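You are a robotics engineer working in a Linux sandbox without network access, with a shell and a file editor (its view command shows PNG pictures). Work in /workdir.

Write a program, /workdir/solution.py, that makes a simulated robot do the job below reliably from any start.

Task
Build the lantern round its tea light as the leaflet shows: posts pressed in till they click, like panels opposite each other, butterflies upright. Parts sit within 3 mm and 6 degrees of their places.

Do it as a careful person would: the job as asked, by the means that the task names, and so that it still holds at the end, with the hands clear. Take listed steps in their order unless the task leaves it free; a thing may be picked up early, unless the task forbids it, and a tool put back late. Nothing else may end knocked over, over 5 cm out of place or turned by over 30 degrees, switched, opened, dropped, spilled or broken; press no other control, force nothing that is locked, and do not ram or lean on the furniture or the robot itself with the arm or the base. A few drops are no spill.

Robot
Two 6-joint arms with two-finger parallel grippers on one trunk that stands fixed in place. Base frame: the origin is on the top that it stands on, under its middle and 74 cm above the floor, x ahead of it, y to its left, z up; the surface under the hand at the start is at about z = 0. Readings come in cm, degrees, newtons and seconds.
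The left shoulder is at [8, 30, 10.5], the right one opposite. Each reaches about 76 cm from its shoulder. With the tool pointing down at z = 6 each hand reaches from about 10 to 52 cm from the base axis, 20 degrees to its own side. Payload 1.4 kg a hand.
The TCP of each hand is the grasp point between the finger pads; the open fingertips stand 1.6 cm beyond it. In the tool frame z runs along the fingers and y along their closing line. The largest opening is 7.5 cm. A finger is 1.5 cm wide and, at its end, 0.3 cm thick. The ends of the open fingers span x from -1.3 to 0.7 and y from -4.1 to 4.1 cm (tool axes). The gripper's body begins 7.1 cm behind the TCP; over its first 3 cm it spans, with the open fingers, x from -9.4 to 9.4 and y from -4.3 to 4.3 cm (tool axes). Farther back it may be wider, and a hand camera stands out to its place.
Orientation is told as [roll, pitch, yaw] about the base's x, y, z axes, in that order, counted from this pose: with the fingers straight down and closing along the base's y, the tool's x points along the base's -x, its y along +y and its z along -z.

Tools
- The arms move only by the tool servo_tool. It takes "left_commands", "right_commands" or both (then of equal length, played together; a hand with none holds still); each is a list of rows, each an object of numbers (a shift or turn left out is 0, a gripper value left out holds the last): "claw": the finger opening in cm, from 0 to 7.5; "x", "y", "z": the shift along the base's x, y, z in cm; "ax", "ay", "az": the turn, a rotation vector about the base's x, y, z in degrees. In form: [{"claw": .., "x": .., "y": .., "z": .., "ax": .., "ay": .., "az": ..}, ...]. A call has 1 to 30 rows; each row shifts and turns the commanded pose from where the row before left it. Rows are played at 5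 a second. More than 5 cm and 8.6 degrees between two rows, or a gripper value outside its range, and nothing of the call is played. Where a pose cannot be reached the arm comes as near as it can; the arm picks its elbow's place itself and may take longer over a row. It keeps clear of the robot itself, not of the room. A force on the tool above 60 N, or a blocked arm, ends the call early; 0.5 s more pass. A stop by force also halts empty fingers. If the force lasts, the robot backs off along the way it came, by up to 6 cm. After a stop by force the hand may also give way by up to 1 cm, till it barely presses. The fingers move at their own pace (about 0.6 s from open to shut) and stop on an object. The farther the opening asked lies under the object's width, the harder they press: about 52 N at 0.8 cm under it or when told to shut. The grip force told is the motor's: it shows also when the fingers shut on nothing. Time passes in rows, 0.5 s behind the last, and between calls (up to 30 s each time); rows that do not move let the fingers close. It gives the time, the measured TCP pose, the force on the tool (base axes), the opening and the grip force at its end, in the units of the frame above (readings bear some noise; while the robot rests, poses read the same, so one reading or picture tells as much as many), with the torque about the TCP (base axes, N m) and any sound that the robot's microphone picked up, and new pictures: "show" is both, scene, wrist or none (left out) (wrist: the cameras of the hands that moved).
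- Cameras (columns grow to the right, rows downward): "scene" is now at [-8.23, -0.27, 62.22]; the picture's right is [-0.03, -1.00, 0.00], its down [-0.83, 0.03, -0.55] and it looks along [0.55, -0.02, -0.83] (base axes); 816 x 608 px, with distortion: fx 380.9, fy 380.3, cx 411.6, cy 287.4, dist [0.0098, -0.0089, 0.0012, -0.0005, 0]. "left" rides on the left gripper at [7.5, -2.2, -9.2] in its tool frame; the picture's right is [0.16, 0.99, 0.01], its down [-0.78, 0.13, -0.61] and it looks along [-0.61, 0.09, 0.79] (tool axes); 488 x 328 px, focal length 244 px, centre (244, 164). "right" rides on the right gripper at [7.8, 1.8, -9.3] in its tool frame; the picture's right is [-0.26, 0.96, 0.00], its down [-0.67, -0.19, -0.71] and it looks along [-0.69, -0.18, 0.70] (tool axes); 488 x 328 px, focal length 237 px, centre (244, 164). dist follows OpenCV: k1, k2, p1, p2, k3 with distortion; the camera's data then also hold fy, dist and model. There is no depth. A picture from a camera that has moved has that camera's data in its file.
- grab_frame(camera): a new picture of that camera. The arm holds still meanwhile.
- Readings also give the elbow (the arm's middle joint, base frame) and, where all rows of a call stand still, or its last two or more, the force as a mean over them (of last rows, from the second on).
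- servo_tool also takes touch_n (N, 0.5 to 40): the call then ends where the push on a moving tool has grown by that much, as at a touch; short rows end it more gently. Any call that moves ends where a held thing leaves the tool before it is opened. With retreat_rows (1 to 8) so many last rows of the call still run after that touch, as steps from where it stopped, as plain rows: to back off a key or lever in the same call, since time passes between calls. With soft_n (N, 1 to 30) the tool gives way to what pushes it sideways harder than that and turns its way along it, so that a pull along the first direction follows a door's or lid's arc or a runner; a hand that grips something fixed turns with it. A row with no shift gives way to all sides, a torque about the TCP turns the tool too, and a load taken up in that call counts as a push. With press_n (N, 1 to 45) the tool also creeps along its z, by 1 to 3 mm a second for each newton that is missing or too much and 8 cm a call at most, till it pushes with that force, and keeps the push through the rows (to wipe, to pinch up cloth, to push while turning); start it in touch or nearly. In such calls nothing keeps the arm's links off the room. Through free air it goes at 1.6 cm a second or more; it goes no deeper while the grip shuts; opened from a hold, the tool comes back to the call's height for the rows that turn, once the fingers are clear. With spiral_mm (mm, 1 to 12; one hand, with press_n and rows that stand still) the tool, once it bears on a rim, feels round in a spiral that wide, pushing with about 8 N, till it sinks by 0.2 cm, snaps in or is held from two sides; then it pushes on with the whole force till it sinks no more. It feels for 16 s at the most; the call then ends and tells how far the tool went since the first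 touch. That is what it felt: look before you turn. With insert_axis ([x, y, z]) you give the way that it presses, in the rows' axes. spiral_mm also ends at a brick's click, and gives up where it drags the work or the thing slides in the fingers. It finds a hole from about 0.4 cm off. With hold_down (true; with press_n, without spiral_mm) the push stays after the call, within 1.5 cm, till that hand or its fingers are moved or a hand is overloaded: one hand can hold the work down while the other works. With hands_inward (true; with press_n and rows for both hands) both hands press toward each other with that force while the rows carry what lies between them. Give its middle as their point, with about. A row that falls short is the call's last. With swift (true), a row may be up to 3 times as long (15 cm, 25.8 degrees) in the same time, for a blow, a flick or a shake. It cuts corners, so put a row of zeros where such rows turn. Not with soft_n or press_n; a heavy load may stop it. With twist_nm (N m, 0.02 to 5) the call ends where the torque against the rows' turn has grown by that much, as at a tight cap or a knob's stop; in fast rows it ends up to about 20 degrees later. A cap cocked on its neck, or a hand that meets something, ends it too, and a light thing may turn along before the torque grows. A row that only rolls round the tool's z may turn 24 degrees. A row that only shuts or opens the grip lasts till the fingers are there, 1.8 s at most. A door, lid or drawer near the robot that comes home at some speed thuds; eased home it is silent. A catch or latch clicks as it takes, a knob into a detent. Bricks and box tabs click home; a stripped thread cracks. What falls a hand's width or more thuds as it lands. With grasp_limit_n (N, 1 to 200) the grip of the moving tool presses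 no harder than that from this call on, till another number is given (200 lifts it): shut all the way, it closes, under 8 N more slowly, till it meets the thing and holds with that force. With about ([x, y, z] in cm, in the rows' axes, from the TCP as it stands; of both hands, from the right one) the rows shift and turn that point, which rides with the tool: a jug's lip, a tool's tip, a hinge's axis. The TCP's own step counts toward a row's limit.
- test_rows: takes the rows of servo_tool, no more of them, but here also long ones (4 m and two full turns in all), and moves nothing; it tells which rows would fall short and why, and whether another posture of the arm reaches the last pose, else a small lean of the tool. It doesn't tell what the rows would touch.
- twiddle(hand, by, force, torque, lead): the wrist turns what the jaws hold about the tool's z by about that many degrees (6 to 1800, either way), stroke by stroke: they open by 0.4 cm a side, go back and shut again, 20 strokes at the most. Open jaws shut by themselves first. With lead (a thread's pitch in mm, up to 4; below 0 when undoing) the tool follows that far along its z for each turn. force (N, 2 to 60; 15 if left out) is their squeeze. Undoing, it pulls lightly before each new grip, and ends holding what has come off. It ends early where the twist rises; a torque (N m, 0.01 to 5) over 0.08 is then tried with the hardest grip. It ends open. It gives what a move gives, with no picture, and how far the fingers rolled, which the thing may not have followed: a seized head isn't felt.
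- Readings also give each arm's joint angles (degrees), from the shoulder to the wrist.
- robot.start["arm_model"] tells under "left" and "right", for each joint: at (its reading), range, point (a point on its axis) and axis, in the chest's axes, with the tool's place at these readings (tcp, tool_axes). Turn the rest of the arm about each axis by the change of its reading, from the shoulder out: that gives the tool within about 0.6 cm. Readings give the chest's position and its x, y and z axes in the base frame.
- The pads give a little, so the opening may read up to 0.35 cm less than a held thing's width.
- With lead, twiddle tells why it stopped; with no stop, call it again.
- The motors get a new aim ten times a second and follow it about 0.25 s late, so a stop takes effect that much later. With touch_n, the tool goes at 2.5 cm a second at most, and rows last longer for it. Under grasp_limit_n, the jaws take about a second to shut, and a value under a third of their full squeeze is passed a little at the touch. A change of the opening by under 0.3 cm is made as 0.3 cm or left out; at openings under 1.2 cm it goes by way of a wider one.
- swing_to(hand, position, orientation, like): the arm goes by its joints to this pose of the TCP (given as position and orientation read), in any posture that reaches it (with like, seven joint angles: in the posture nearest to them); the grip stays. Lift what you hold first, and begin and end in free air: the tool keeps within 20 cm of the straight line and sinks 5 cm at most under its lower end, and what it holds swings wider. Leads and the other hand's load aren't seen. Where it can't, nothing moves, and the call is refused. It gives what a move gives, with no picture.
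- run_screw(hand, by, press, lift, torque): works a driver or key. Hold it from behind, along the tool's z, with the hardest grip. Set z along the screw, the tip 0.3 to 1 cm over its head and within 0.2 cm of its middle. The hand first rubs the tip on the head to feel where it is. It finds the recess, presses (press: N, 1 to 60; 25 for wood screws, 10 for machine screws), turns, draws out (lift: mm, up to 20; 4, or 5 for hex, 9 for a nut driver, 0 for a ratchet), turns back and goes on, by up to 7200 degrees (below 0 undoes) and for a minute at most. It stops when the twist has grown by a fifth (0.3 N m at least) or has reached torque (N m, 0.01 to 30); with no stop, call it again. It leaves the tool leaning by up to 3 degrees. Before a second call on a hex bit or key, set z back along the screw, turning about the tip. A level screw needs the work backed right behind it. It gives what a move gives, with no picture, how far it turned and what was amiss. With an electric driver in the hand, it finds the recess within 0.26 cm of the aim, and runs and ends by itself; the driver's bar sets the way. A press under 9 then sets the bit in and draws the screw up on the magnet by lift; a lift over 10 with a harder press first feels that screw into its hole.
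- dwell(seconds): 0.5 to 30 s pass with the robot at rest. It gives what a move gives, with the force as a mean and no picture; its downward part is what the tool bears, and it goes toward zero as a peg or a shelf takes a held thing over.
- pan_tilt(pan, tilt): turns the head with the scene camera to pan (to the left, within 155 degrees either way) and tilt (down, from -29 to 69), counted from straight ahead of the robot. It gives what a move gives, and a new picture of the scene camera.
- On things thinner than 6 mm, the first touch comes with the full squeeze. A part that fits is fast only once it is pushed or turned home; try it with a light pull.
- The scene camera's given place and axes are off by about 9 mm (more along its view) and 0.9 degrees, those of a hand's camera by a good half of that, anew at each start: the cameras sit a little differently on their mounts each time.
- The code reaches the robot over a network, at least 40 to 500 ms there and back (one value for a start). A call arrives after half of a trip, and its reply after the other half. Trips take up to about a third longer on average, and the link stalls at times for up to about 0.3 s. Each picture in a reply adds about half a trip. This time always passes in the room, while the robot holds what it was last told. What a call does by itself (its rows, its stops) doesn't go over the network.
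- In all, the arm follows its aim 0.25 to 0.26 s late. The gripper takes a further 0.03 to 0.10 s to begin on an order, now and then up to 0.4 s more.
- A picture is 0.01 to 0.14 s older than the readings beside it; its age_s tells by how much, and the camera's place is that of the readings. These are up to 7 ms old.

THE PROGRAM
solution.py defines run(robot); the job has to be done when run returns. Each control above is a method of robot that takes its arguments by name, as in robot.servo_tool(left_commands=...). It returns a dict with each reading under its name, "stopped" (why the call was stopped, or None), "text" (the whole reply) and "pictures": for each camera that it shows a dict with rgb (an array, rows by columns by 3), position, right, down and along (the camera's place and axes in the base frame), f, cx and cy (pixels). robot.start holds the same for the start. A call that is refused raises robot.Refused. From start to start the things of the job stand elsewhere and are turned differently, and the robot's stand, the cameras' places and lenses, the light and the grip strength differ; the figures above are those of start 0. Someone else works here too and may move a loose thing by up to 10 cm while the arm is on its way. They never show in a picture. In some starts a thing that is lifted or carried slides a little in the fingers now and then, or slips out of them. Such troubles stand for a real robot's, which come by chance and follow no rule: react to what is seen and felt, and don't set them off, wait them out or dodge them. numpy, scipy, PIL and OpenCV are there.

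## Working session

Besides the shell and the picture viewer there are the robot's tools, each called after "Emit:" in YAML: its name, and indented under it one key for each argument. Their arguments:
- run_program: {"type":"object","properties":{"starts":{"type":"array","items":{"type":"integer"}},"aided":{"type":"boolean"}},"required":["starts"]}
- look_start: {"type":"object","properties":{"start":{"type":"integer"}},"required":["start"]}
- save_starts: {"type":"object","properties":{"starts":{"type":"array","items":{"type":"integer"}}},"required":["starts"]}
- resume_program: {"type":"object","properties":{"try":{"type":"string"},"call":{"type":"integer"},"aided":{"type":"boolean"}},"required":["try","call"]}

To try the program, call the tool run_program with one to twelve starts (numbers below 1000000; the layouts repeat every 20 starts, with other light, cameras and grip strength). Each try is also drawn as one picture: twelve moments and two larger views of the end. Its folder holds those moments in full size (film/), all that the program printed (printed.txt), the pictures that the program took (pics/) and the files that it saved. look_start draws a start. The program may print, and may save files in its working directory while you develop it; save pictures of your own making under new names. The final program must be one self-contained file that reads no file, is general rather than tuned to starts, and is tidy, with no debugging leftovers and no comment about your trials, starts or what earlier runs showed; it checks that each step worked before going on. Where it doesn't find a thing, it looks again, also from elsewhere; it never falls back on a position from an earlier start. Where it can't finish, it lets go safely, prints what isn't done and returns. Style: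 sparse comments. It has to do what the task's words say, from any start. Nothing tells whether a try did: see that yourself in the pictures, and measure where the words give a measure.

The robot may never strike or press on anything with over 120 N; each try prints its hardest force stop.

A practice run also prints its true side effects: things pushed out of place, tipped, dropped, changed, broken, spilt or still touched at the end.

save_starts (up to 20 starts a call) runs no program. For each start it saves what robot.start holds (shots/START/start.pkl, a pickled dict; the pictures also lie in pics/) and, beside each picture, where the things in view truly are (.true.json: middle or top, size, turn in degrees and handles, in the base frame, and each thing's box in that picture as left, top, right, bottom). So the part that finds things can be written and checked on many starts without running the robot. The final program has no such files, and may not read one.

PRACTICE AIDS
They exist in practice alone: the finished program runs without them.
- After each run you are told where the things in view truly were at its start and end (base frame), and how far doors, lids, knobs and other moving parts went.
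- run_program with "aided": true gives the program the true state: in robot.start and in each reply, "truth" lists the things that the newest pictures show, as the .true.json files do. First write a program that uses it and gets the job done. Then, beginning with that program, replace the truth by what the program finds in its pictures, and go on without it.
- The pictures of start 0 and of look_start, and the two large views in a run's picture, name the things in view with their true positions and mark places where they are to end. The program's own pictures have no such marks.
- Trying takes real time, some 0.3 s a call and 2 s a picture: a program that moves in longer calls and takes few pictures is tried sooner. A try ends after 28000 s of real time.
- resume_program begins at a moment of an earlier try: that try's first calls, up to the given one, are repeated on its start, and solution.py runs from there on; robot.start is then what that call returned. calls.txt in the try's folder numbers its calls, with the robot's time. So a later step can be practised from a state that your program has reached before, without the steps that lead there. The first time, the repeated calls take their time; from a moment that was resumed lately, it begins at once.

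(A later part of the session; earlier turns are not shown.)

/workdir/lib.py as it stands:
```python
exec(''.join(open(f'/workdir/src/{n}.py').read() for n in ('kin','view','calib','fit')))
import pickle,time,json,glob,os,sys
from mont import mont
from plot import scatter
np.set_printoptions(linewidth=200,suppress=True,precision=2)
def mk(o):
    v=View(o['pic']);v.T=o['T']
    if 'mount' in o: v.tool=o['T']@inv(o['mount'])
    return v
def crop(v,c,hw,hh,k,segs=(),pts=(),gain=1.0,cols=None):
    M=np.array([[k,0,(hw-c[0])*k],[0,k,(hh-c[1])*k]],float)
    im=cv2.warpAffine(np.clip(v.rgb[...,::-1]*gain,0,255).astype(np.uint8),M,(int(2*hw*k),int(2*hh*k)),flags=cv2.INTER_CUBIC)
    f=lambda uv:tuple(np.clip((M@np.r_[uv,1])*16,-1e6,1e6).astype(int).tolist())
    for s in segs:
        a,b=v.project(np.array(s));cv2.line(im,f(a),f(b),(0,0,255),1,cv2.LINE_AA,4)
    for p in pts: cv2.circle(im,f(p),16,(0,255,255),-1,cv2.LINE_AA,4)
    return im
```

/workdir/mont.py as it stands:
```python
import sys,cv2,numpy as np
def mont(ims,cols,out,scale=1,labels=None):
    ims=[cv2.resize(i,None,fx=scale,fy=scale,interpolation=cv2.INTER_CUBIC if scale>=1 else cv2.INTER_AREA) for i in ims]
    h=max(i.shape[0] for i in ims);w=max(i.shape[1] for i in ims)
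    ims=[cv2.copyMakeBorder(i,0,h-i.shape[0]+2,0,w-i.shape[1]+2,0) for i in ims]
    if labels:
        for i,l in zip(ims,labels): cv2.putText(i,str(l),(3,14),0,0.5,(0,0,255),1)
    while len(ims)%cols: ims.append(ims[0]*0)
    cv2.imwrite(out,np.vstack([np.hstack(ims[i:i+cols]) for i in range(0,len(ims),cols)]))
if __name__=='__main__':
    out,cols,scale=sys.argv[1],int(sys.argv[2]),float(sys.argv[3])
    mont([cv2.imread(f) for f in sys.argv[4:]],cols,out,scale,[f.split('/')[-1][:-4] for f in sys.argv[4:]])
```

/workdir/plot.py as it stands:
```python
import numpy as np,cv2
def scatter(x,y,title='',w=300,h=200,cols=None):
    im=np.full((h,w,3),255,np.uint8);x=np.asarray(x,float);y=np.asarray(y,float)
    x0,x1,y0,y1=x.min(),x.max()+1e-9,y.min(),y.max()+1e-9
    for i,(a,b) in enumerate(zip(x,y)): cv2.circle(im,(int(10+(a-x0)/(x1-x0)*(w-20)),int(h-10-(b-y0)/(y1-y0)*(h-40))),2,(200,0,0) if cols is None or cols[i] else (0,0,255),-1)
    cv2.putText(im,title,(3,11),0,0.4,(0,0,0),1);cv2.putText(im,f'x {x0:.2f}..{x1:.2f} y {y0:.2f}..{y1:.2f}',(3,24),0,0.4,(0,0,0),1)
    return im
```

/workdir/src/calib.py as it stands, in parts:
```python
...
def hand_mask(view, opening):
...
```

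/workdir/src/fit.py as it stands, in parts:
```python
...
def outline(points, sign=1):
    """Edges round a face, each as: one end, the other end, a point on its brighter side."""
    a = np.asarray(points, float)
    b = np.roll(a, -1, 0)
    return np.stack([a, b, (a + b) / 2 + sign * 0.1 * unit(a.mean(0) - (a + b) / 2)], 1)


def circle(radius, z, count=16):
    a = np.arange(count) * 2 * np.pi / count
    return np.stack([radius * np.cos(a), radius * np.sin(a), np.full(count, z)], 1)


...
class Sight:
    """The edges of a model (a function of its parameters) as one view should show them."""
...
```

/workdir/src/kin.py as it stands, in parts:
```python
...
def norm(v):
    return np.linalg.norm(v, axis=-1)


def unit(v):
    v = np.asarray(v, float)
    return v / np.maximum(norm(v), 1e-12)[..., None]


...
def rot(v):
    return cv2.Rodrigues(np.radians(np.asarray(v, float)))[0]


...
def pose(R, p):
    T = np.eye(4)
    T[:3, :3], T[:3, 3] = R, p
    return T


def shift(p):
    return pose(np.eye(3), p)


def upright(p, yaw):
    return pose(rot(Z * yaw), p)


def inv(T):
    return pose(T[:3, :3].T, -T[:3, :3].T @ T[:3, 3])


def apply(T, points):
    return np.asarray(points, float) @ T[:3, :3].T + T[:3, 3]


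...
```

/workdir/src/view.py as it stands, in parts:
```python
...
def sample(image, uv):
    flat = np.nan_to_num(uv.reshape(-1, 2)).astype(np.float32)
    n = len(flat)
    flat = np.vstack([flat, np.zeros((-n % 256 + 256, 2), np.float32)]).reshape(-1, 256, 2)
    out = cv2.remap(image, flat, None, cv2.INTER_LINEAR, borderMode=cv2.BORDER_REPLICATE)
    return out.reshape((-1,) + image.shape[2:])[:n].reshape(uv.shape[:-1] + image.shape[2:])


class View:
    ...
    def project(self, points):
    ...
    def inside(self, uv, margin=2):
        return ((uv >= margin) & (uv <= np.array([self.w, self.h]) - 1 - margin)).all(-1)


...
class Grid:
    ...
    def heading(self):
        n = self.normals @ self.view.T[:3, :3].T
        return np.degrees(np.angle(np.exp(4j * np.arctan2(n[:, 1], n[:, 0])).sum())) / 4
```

```bash
cd /workdir; cat > t15.py <<'E'
from lib import *
V=pickle.load(open('v/V.pkl','rb'))
np.set_printoptions(precision=3)
def post_edges(x):
    cx,cy,yaw,h,out,inn,core=x
    e=[]
    for k in range(4):
        e.append(apply(upright([0,0,h],90*k),[[[out,inn,0],[out,out,0],[inn,inn,0]],[[inn,out,0],[out,out,0],[inn,inn,0]],[[core,inn,0],[out,inn,0],[out,out,0]],[[inn,core,0],[inn,out,0],[out,out,0]],[[core,-inn,0],[core,inn,0],[0,0,0]]]))
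    return apply(upright([cx,cy,0],yaw),np.vstack(e))
def roof_edges(x):
    half,top,h,dr,dy,ds=x[6:]
    e=[outline(CORNERS*half),outline(CORNERS*top+Z*h),[[c*half,c*top+Z*h,Z*0] for c in CORNERS]]
    sl=unit([half-top,0,-h])
    for k in range(4):
        for j in (-1,0,1):
            c=np.array([dr,j*dy,h*(half-dr)/(half-top)]);p=circle(ds,0,8)
            e.append(apply(upright([0,0,0],90*k),outline(c+p[:,:1]*sl+p[:,1:2]*Y,-1)))
    return apply(pose(rot([x[3],x[4],0])@rot(Z*x[5]),x[:3]),np.vstack(e))
ims=[];im2=[]
for s in (0,3,17,7):
    T=V[s,'scene'][0]['truth']
    for h in ('left','right'):
        O=V[s,h][3:];vs=[mk(o) for o in O];W=O[0]['W'];k=O[0]['k']
        for v,o in zip(vs,O): v.hand=hand_mask(v,o['open'])
        for t in T:
            if 'yaw' not in t: continue
            P=W@upright([*t['centre'][:2],t['foot_top_z'][1]],t['yaw']);p=P[:3,3]
            near=sorted([v for v in vs if v.inside(v.project(p),20) and sample(v.hand,v.project(p)[None])[0]<.5],key=lambda v:norm(v.eye-p))
            if 'post' in t['name'] and h=='left' and s!=7:
                f=Fit([Sight(v,post_edges,v.colour[...,2].copy()) for v in near[:8]],[p[0],p[1],heading(P),p[2],.66,.24,.35],[.3,.3,5,.3,.01,.01,.01],(3,2,1.5))
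                f=Fit([Sight(v,post_edges,v.colour[...,2].copy()) for v in near[:8]],f.x,[.3,.3,5,.3,.1,.1,.1],(2,1.5,1.5,1.5))
                print(s,'post',f.x[:3]-[p[0],p[1],heading(P)],f.x[3:]/k,round(f.share,2))
                if len(ims)<6 and s!=3: ims.append(crop(near[0],near[0].project(p),25,25,5,post_edges(f.x)[:,:2]))
            if 'tea light' in t['name'] and h=='right':
                f=Fit([Sight(v,lambda x:outline(circle(x[3],x[2],24)+[x[0],x[1],0]),v.colour[...,2].copy()) for v in near[:10]],[*p,1.8],[.3]*4)
                print(s,'tea',f.x[:3]-p,f.x[3]/k,round(f.share,2),t['size'])
            if 'lantern roof' in t['name'] and h=='right':
                x=np.r_[p-Z*4.7*k,0,0,heading(P),np.array([4.72,1.2,2.1,2.6,1.1,.24])*k]
                f=Fit([Sight(v,roof_edges,v.colour) for v in near[:12]],x,[.3,.3,.5,1,1,3,.1,.3,.5,.3,.1,.05],(8,6,4,3,2,2,1.5))
                print(s,'roof',(f.x[:3]-p)/k,f.x[3:5],f.x[6:]/k,round(f.share,2),t['size'],t['foot_top_z'],k)
                if len(im2)<3: im2.append(crop(near[0],near[0].project(p-3*Z),63,63,4,roof_edges(f.x)[:,:2]))
mont([np.hstack(ims),np.hstack(im2)],1,'v/a.png')
E
python3 t15.py
```

```text
0 post [ 0.133 -0.081 -0.054] [9.952 0.631 0.271 0.303] 0.98
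0 post [ 0.129 -0.031  0.159] [9.945 0.644 0.268 0.31 ] 0.9
0 post [ 0.138 -0.074 -0.56 ] [9.94  0.648 0.261 0.311] 0.84
0 post [ 0.06  -0.13   0.009] [9.926 0.647 0.263 0.313] 0.86
0 tea [-0.009 -0.064 -0.029] 1.789395678457236 0.99 [3.6, 3.6, 1.5]
0 roof [-0.112 -0.116 -4.575] [-0.024 -0.029] [4.713 1.444 2.138 2.589 1.154 0.257] 0.85 [9.3, 9.3, 5.3] [1.0, 6.4] 0.994877660358096
3 post [-0.096  0.052 -0.23 ] [9.967 0.638 0.273 0.308] 0.97
3 post [-0.05  -0.022  0.744] [9.967 0.639 0.27  0.307] 0.95
3 post [-0.099  0.008  0.465] [9.972 0.64  0.271 0.307] 0.99
3 post [-0.121  0.031 -0.177] [9.958 0.643 0.271 0.308] 0.89
3 tea [0.075 0.129 0.033] 1.7886653159537935 0.98 [3.7, 3.7, 1.5]
3 roof [ 0.078  0.082 -4.503] [0.    0.039] [4.709 1.44  2.153 2.588 1.148 0.244] 0.89 [9.4, 9.4, 5.4] [0.4, 5.8] 1.0049977834264683
17 post [ 0.016 -0.027  0.262] [9.966 0.634 0.276 0.3  ] 0.96
17 post [ 0.064 -0.037 -0.725] [9.961 0.632 0.276 0.302] 0.97
17 post [ 0.025 -0.051 -0.315] [9.959 0.638 0.272 0.305] 0.93
17 post [ 0.075 -0.057  0.051] [9.961 0.638 0.27  0.309] 0.92
17 tea [-0.005 -0.031 -0.036] 1.7906019724150242 0.94 [3.8, 3.8, 1.5]
17 roof [-0.042  0.039 -4.531] [ 0.043 -0.047] [4.715 1.445 2.132 2.592 1.152 0.251] 0.88 [9.7, 9.7, 5.5] [0.4, 6.0] 1.0322775834602826
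7 tea [-0.067  0.055 -0.043] 1.789464156082885 0.98 [3.5, 3.5, 1.5]
7 roof [-0.075  0.038 -4.47 ] [-0.017 -0.063] [4.701 1.453 2.168 2.585 1.146 0.233] 0.87 [9.1, 9.1, 5.2] [0.7, 5.9] 0.9744229057114605
```

View /workdir/v/a.png

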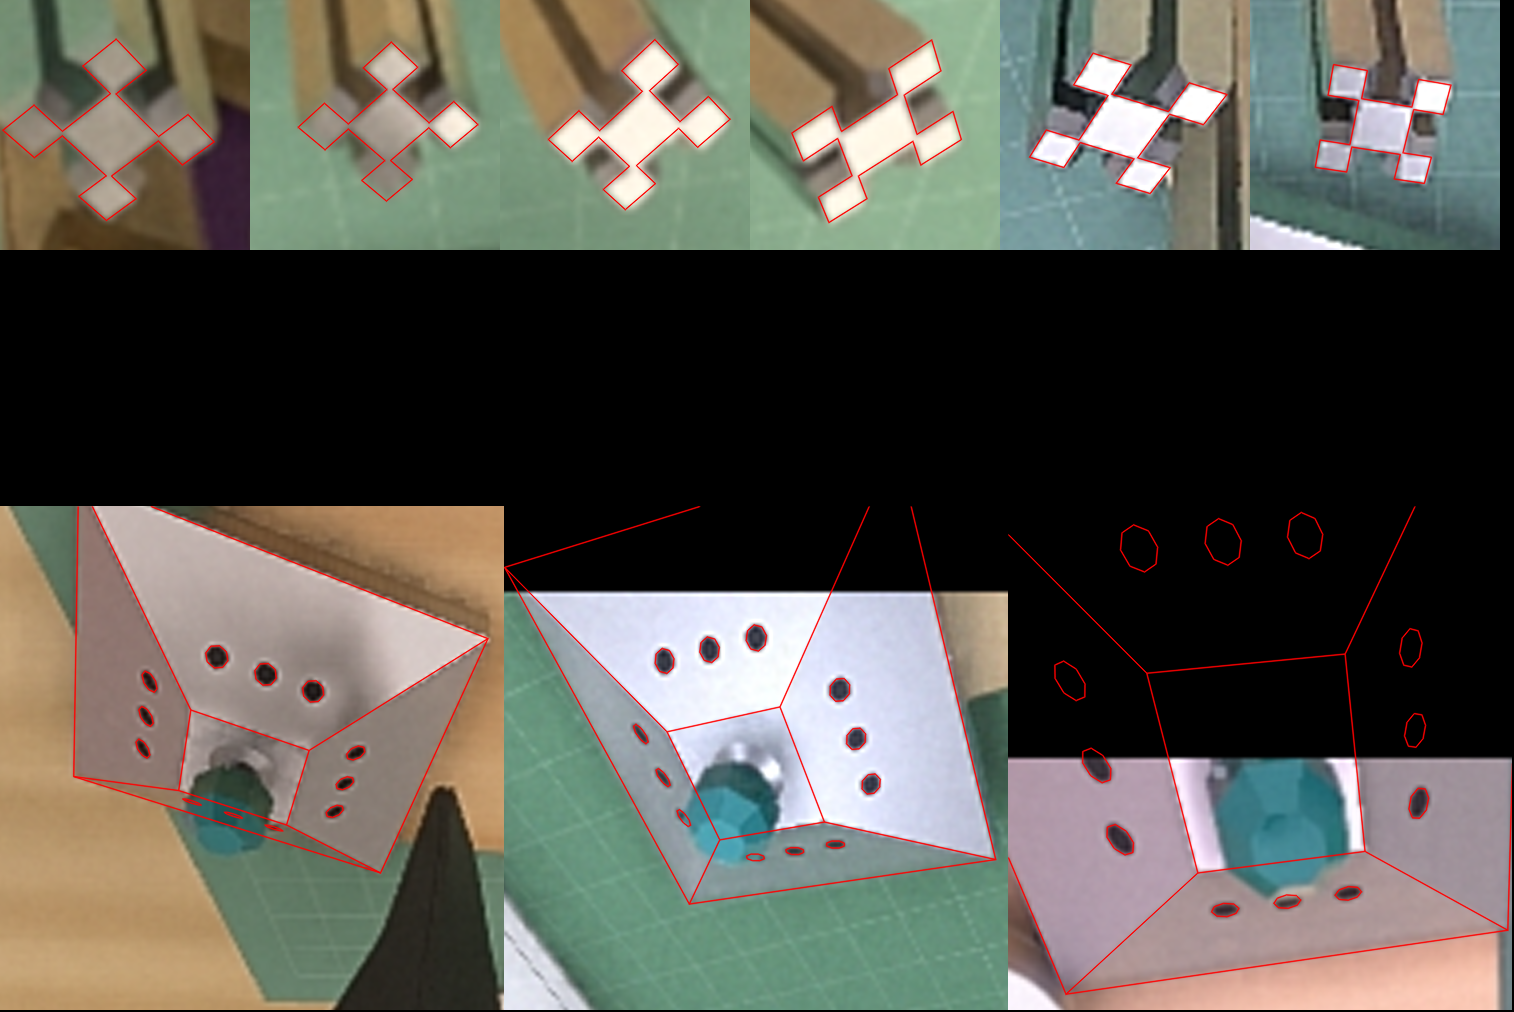

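```bash
cd /workdir; cat > t16.py <<'E'
from lib import *
V=pickle.load(open('v/V.pkl','rb'))
np.set_printoptions(precision=3)
def silhouette(eye,T,half):
    e=apply(inv(T),eye);out=[]
    for a in range(3):
        b,c=(a+1)%3,(a+2)%3
        for sb in (1,-1):
            for sc in (1,-1):
                if (sb*e[b]>half[b])!=(sc*e[c]>half[c]):
                    p=np.zeros((3,3));p[:2,b]=sb*half[b];p[:2,c]=sc*half[c];p[:2,a]=half[a],-half[a];out.append(p)
    return apply(T,np.array(out))
ims=[];im2=[]
for s in (0,3,17):
    T=V[s,'scene'][0]['truth']
    for h in ('left','right'):
        O=V[s,h][3:];vs=[mk(o) for o in O];W=O[0]['W'];k=O[0]['k']
        for v,o in zip(vs,O): v.hand=hand_mask(v,o['open'])
        rk=[t for t in T if 'rack' in t['name']][0];RK=upright([*rk['centre'][:2],rk['foot_top_z'][0]],rk['yaw'])
        if h=='left': print([(apply(inv(RK),t['centre'])[:2]/k).round(2).tolist() for t in T if t['name'].endswith(('panel','post'))])
        for t in T:
            if 'yaw' not in t: continue
            P=W@upright([*t['centre'][:2],t['foot_top_z'][1]],t['yaw']);p=P[:3,3]
            near=sorted([v for v in vs if v.inside(v.project(p),30) and sample(v.hand,v.project(p)[None])[0]<.5],key=lambda v:norm(v.eye-p))
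            if t['name'].endswith('panel') and h=='left':
                def mkS(v):
                    E=silhouette(apply(inv(P@shift(-2*Z)),v.eye),np.eye(4),[3.3,.12,2])/[3.3,.12,2];E=E[E[:,:2,2].max(1)>0]
                    c=v.colour;im=(c[...,1]+c[...,2])/2-1.3*c[...,0] if 'teal' in t['name'] else (c[...,0]+c[...,2])/2-1.15*c[...,1]
                    return Sight(v,lambda x:apply(P@pose(rot([x[3],0,x[4]]),x[:3])@shift(-2*Z),E*[x[5],x[6],2]),im)
                f=Fit([mkS(v) for v in near[:14]],[0,0,0,0,0,3.3*k,.12],[.3,.3,.3,3,3,.2,.05],(6,4,3,2,1.5))
                print(s,t['name'][:4],f.x[:5],(p[2]+f.x[2])/k,f.x[5:]/k,round(f.share,2),t['tilt'])
            if 'lantern roof' in t['name'] and h=='right':
                kn=np.vstack([outline(apply(upright([0,0,0],22.5),circle(r,z,8)))[:,:2] for r,z in ((0.5,0),(1.05,-0.55),(1.05,-1.25))])*k
                for v in (near[0],near[2]): im2.append(crop(v,v.project(p-1.5*Z),30,30,5,apply(P,kn)))
mont(im2,6,'v/a.png')
im=cv2.imread('runs/003_start0/pics/045_right.png')[10:160,160:345]
cv2.imwrite('v/b.png',cv2.resize(im[::-1,::-1],None,fx=5,fy=5,interpolation=cv2.INTER_CUBIC))
mont([cv2.imread('v/a.png'),cv2.imread('v/b.png')],1,'v/a.png')
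E
python3 t16.py
```

```text
[[-2.3, -6.0], [-2.34, -1.99], [-2.39, 2.23], [-2.33, 6.24], [4.53, -6.07], [4.59, -2.05], [4.55, 1.97], [4.51, 6.08]]
0 teal [ 0.001  0.09   0.052  0.275 -0.024] 9.284884274197148 [3.264 0.088] 0.93 0
0 purp [0.05  0.095 0.085 0.509 0.076] 9.317262428956194 [3.282 0.084] 0.92 0
0 teal [ 0.11   0.346  0.029 -3.261  0.219] 9.261213012048877 [3.256 0.084] 0.88 3
0 purp [ 0.053  0.366  0.029 -3.197 -0.169] 9.261038777643387 [3.261 0.072] 0.92 3
[[-2.36, -5.82], [-2.31, -1.75], [-2.28, 2.22], [-2.23, 6.28], [4.62, -6.08], [4.55, -2.09], [4.6, 1.98], [4.65, 6.05]]
3 teal [-0.03   0.141 -0.075 -3.035  0.049] 9.29783122151739 [3.248 0.106] 0.91 3
3 purp [-0.054  0.078 -0.08  -2.877  0.009] 9.293028985793255 [3.263 0.111] 0.9 3
3 teal [-0.049  0.143 -0.106 -2.984  0.161] 9.267013879294222 [3.254 0.12 ] 0.88 3
3 purp [-0.095  0.096 -0.073 -2.884 -0.046] 9.300370086921486 [3.276 0.093] 0.97 3
[[-2.31, -5.84], [-2.33, -1.77], [-2.34, 2.2], [-2.35, 6.08], [4.58, -5.96], [4.56, -1.99], [4.54, 2.08], [4.53, 6.05]]
17 teal [-0.012  0.328  0.004 -2.678  0.149] 9.294444061443583 [3.252 0.1  ] 0.88 3
17 purp [ 0.013  0.28   0.034 -2.735  0.292] 9.323893725916028 [3.287 0.091] 0.96 3
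17 teal [ 0.023  0.355  0.003 -3.397  0.391] 9.293965301800764 [3.277 0.081] 0.89 3
17 purp [ 0.022  0.055  0.008 -0.217  0.135] 9.29885321861986 [3.284 0.076] 0.93 0
```

View /workdir/v/a.png

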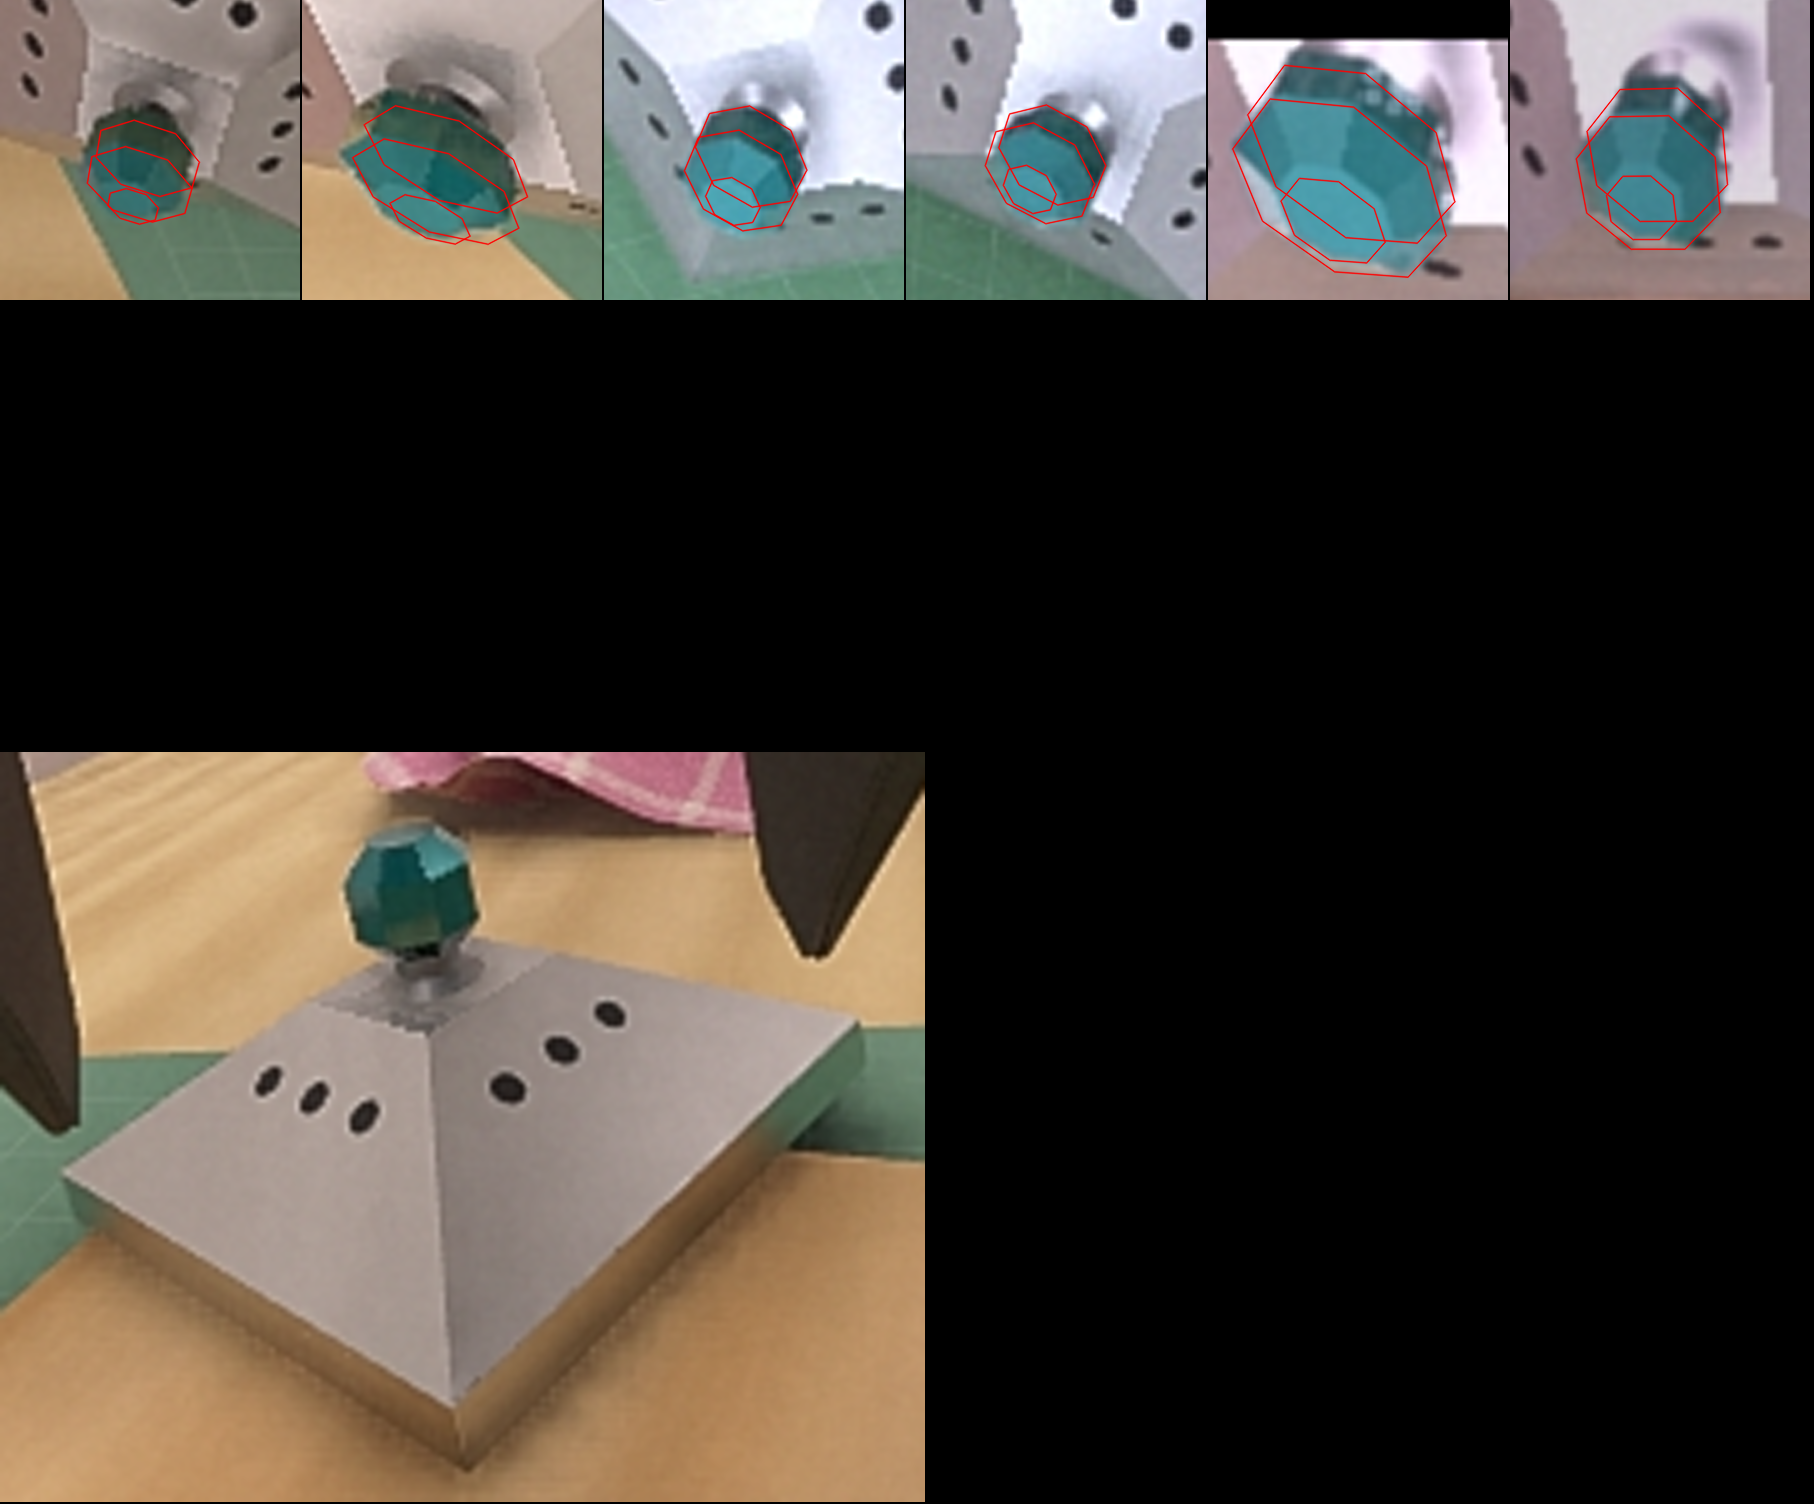

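```bash
cd /workdir && ls && ls src runs && cat src/kin.py src/view.py
```

```text
lib.py
mont.py
pics
plot.py
runs
shots
solution.py
src
start0
survey.py
t1.py
t10.py
t11.py
t12.py
t13.py
t14.py
t15.py
t16.py
t2.py
t3.py
t4.py
t5.py
t6.py
t7.py
t8.py
t9.py
v
runs:
002_start1
003_start0
004_start0
004_start17
004_start3
004_start7
005_start0
005_start7
006_start0
006_start7

src:
calib.py
ex1.py
ex2.py
ex3.py
fit.py
kin.py
kin0.py
view.py
import numpy as np
import cv2
from scipy import ndimage
from scipy.optimize import least_squares
from scipy.spatial.transform import Rotation

# ---------------------------------------------------------------- geometry

X, Y, Z = np.eye(3)
DOWN = np.diag([-1.0, 1.0, -1.0])
SIDE = {"left": 1, "right": -1}
LOW = np.array([-148.0, -88, 2, -88, 2, -118])
HIGH = np.array([173.0, 118, 175, 88, 178, 118])
LINKS = np.array([[2, 0, 0], [0, 0, 26.4], [-6, 0, 24.5], [0, 0, 7.4], [0, 0, 0], [4.4, 0, 16.63]])


def norm(v):
    return np.linalg.norm(v, axis=-1)


def unit(v):
    v = np.asarray(v, float)
    return v / np.maximum(norm(v), 1e-12)[..., None]


def wrap(a, period=360.0):
    return (a + period / 2) % period - period / 2


def rot(v):
    return cv2.Rodrigues(np.radians(np.asarray(v, float)))[0]


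def rotvec(R):
    return Rotation.from_matrix(R).as_rotvec(degrees=True)


def pose(R, p):
    T = np.eye(4)
    T[:3, :3], T[:3, 3] = R, p
    return T


def shift(p):
    return pose(np.eye(3), p)


def upright(p, yaw):
    return pose(rot(Z * yaw), p)


def inv(T):
    return pose(T[:3, :3].T, -T[:3, :3].T @ T[:3, 3])


def apply(T, points):
    return np.asarray(points, float) @ T[:3, :3].T + T[:3, 3]


def nudge(T, d):
    return pose(rot(d[3:6]) @ T[:3, :3], T[:3, 3] + d[:3])


def gap(A, B):
    """The shift and turn that nudge B to A."""
    return np.r_[A[:3, 3] - B[:3, 3], rotvec(A[:3, :3] @ B[:3, :3].T)]


def heading(T):
    return np.degrees(np.arctan2(T[1, 0], T[0, 0]))


def tool_pose(p, yaw=0.0, lean=0.0, roll=0.0):
    return pose(rot(Z * yaw) @ rot(-Y * lean) @ rot(X * roll) @ DOWN, p)


def chain(side, q):
    """Joint places, joint axes and the tool's pose."""
    axes = (-side * Z, Y, Y, Y, -side * X, -side * Z)
    R, p = np.eye(3), np.array([6.0, 30.0 * side, 10.5])
    places, turns = [], []
    for axis, angle, link in zip(axes, q - np.array([0, 0, 0, 0, 90, 0]), LINKS):
        places.append(p)
        turns.append(R @ axis)
        R = R @ rot(axis * angle)
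        p = p + R @ link
    return np.array(places), np.array(turns), pose(R, p)


def forward(side, q):
    return chain(side, q)[2]


def jacobian(side, q):
    places, turns, T = chain(side, q)
    return np.vstack([np.radians(np.cross(turns, T[:3, 3] - places)).T, turns.T])


def inverse(side, T):
    """Joint angles with the elbow up, or None beyond the arm's length."""
    w = apply(T, -LINKS[5]) - [6.0, 30.0 * side, 10.5]
    swing = np.degrees(np.arctan2(w[1], w[0]))
    R = rot(-Z * swing) @ T[:3, :3]
    pitch = np.degrees(np.arctan2(R[0, 2], R[2, 2])) % 360
    R = rot(-Y * pitch) @ R
    tilt = np.degrees(np.arctan2(-R[1, 2], R[2, 2]))
    roll = np.degrees(np.arctan2(-R[0, 1], R[0, 0]))
    out = np.hypot(w[0], w[1]) - 2 - 7.4 * np.sin(np.radians(pitch))
    up = w[2] - 7.4 * np.cos(np.radians(pitch))
    upper, fore = norm(LINKS[1]), norm(LINKS[2])
    c = (out ** 2 + up ** 2 - upper ** 2 - fore ** 2) / (2 * upper * fore)
    if abs(c) > 0.985:
        return None
    bend = np.arccos(c)
    shoulder = np.degrees(np.arctan2(out, up) - np.arctan2(fore * np.sin(bend), upper + fore * c))
    elbow = np.degrees(bend + np.arctan2(6, 24.5))
    return np.array([-side * swing, shoulder, elbow, pitch - shoulder - elbow, 90 - side * tilt, -side * roll])


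def joint_room(q):
    return -99.0 if q is None else float(np.minimum(q - LOW, HIGH - q).min())


# ---------------------------------------------------------------- pictures


def blur(image, sigma):
    return cv2.GaussianBlur(image, (0, 0), sigma)


def grow(mask, pixels):
    kernel = cv2.getStructuringElement(cv2.MORPH_ELLIPSE, (2 * abs(pixels) + 1,) * 2)
    return (cv2.dilate if pixels > 0 else cv2.erode)(mask.astype(np.uint8), kernel) > 0


def sample(image, uv):
    flat = np.nan_to_num(uv.reshape(-1, 2)).astype(np.float32)
    n = len(flat)
    flat = np.vstack([flat, np.zeros((-n % 256 + 256, 2), np.float32)]).reshape(-1, 256, 2)
    out = cv2.remap(image, flat, None, cv2.INTER_LINEAR, borderMode=cv2.BORDER_REPLICATE)
    return out.reshape((-1,) + image.shape[2:])[:n].reshape(uv.shape[:-1] + image.shape[2:])


class View:
    """A picture with its camera's pose T (axes: right, down, along)."""

    def __init__(self, picture):
        self.rgb = np.ascontiguousarray(picture["rgb"])
        self.h, self.w = self.rgb.shape[:2]
        self.f = picture["f"]
        self.K = np.array([[self.f, 0, picture["cx"] - 0.5],
                           [0, picture.get("fy", self.f), picture["cy"] - 0.5], [0, 0, 1]])
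        self.dist = np.array(picture.get("dist", np.zeros(5)), float)
        u, _, vt = np.linalg.svd(np.array([picture[k] for k in ("right", "down", "along")]).T)
        self.told = pose(u @ vt, picture["position"])
        self.T = self.told
        self.log = np.log(self.rgb.astype(np.float32) + 10)
        soft = blur(self.log, 0.8)
        self.colour = blur(self.rgb.astype(np.float32), 0.6)
        self.pale = self.colour @ np.float32([0.55, 0, 0.45])
        self.hand = np.zeros((self.h, self.w), np.float32)
        self.light = soft.mean(2)
        self.tint = np.dstack([soft[..., 1] - soft[..., 0], soft[..., 1] - soft[..., 2]])

    @property
    def eye(self):
        return self.T[:3, 3]

    def project(self, points):
        c = (points - self.eye) @ self.T[:3, :3]
        xy = c[..., :2] / np.maximum(c[..., 2:], 0.1)
        if self.dist.any():
            k1, k2, p1, p2, k3 = self.dist
            x, y = np.clip(xy[..., 0], -2, 2), np.clip(xy[..., 1], -2, 2)
            r = np.minimum(x * x + y * y, 3)
            xy = xy * (1 + r * (k1 + r * (k2 + r * k3)))[..., None] + np.stack(
                [2 * p1 * x * y + p2 * (r + 2 * x * x), p1 * (r + 2 * y * y) + 2 * p2 * x * y], -1)
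        return xy * self.K[[0, 1], [0, 1]] + self.K[:2, 2]

    def bearings(self, uv):
        uv = np.asarray(uv, float)
        xy = cv2.undistortPoints(uv.reshape(-1, 1, 2), self.K, self.dist).reshape(uv.shape)
        return unit(np.concatenate([xy, np.ones_like(xy[..., :1])], -1))

    def on_level(self, uv, z):
        d = self.bearings(uv) @ self.T[:3, :3].T
        return self.eye + d * (z - self.eye[2]) / np.minimum(d[..., 2:], -1e-3)

    def inside(self, uv, margin=2):
        return ((uv >= margin) & (uv <= np.array([self.w, self.h]) - 1 - margin)).all(-1)


def commonest(tints):
    counts, ea, eb = np.histogram2d(*tints.T, bins=100, range=[[-1.5, 1.5]] * 2)
    i, j = np.unravel_index(np.argmax(blur(counts, 1.0)), counts.shape)
    return np.array([ea[i], eb[j]]) + 0.015


PITCH = 2.0


class Grid:
    """The lines of the cutting mat in one picture; they tell where its camera truly is."""

    def __init__(self, view):
        self.view = view
        self.rays = self.normals = np.zeros((0, 3))
        view.mat = np.zeros((view.h, view.w), bool)
        tint = blur(view.tint, 1.2)
        v, u = np.mgrid[0:view.h:4, 0:view.w:4]
        ground = view.on_level(np.dstack([u, v]), 0.0)
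        green = (norm(ground - [25, 0, 0]) < 32) & (tint[v, u, 0] > 0.08) & (tint[v, u, 0] < 0.95)
        green &= view.light[v, u] > np.log(62)
        if green.sum() < 100:
            return
        view.mat_tint = commonest(tint[v, u][green])
        view.mat = norm(tint - view.mat_tint) < 0.09 + 0.1 * view.mat_tint[0]
        g = blur(view.log.mean(2), 0.9)
        gx, gy, xx, yy, xy = (cv2.Sobel(g, cv2.CV_32F, *o) / s for o, s in
                              (((1, 0), 8), ((0, 1), 8), ((2, 0), 4), ((0, 2), 4), ((1, 1), 4)))
        angle = 0.5 * np.arctan2(-2 * blur(xy, 1.5), blur(yy - xx, 1.5))
        nx, ny = np.cos(angle), np.sin(angle)
        curve = -(xx * nx * nx + 2 * xy * nx * ny + yy * ny * ny)
        step = (gx * nx + gy * ny) / np.maximum(curve, 1e-6)
        ridge = grow(view.mat, -2) & (curve > 0.003) & (curve < 0.09) & (np.abs(step) < 0.55)
        ridge[:2], ridge[-2:], ridge[:, :2], ridge[:, -2:] = False, False, False, False
        if ridge.sum() < 150:
            return
        strength = np.hypot(2 * blur(xy, 1.5), blur(yy - xx, 1.5)) * curve
        v, u = np.nonzero(ridge & (strength > np.percentile(strength[ridge], 35)))
        n = np.stack([nx[v, u], ny[v, u]], 1)
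        uv = np.stack([u, v], 1) + n * step[v, u, None]
        self.rays = view.bearings(uv)
        self.normals = unit(np.cross(self.rays, view.bearings(uv + n[:, ::-1] * [1, -1])))

    def level(self, R):
        """Turns the camera's axes R (in the mat's frame) till the lines run along x and y."""
        for width in (0.15, 0.12, 0.1, 0.08, 0.06, 0.05, 0.05, 0.05):
            n = self.normals @ R.T
            along = np.eye(3)[np.argmin(np.abs(n[:, :2]), 1)]
            r = (n * along).sum(1)
            w = np.exp(-0.5 * (r / width) ** 2) * (self.rays @ R[2] < -0.4)
            J = np.cross(n, along)
            R = rot(np.degrees(np.linalg.solve((J.T * w) @ J + np.eye(3), -1.5 * (J.T * w) @ r))) @ R
        return R

    def crossings(self, T):
        d = self.rays @ T[:3, :3].T
        keep = d[:, 2] < -0.35
        d, n = d[keep], self.normals[keep] @ T[:3, :3].T
        axis = np.argmax(np.abs(n[:, :2]), 1)
        keep = np.abs(n[:, :2]).min(1) < 0.25 * np.abs(n[:, :2]).max(1)
        d, axis = d[keep], axis[keep]
        far = -T[2, 3] / d[:, 2]
        return d, axis, far, T[axis, 3] + far * d[np.arange(len(d)), axis]

    def lock(self, T, stretch, turns=(0.0,)):
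        """The height, heading and phase near T at which the lines fall in step."""
        best = (-1.0, T)
        scales = np.exp(np.arange(-stretch, stretch, 0.006))
        for turn in turns:
            R = rot(Z * turn) @ T[:3, :3]
            d, axis, _, u = self.crossings(pose(R, [0, 0, T[2, 3]]))
            every = max(1, len(u) // 2000)
            d, axis, u = d[::every], axis[::every], u[::every]
            waves = np.exp(2j * np.pi / PITCH * np.outer(scales, u)) * d[:, 2] ** 2
            sums = np.stack([waves[:, axis == k].sum(1) for k in (0, 1)], 1)
            k = np.argmax(np.abs(sums).sum(1))
            if np.abs(sums[k]).sum() > best[0]:
                xy = T[:2, 3] + wrap(-np.angle(sums[k]) * PITCH / (2 * np.pi) - T[:2, 3], PITCH)
                best = (np.abs(sums[k]).sum(), pose(R, np.r_[xy, T[2, 3] * scales[k]]))
        return best[1]

    def refine(self, T):
        """The pose that puts the lines on the lattice, its information and the share that fits."""
        for width in (2.5, 2.0, 1.5, 1.2, 1.0, 0.8, 0.6, 0.5, 0.5):
            d, axis, far, u = self.crossings(T)
            m = np.eye(3)[axis]
            m[:, 2] = -d[np.arange(len(d)), axis] / d[:, 2]
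            pixels = self.view.f / (far * norm(m))
            r = wrap(u, PITCH) * pixels
            J = np.hstack([m, np.radians(far[:, None] * np.cross(d, m))]) * pixels[:, None]
            w = np.exp(-0.5 * (r / np.minimum(width, 0.17 * PITCH * pixels)) ** 2) * (PITCH * pixels > 5)
            H = (J.T * w) @ J
            T = nudge(T, np.linalg.solve(H + np.eye(6), -(J.T * w) @ r))
        wide = PITCH * pixels > 5
        hits = (np.abs(r) < 0.6) - 1.2 / (PITCH * pixels)
        share = min(hits[wide & (axis == k)].sum() / ((wide & (axis == k)).sum() + 60) for k in (0, 1))
        return T, H, share

    def locate(self, T):
        """The camera's pose in the mat's frame, begun from T, with its information; or None."""
        if len(self.rays) < 100:
            return None
        found = self.refine(self.lock(T, 0.04))
        if found[2] < 0.6:
            levelled = pose(self.level(T[:3, :3]), T[:3, 3])
            other = self.refine(self.lock(levelled, 0.16, (-1.2, -0.6, 0, 0.6, 1.2)))
            found = max(found, self.refine(other[0]), key=lambda f: f[2])
        found[0][:2, 3] = T[:2, 3] + wrap(found[0][:2, 3] - T[:2, 3], PITCH)
        return found if found[2] > 0.35 else None

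    def heading(self):
        n = self.normals @ self.view.T[:3, :3].T
        return np.degrees(np.angle(np.exp(4j * np.arctan2(n[:, 1], n[:, 0])).sum())) / 4
```

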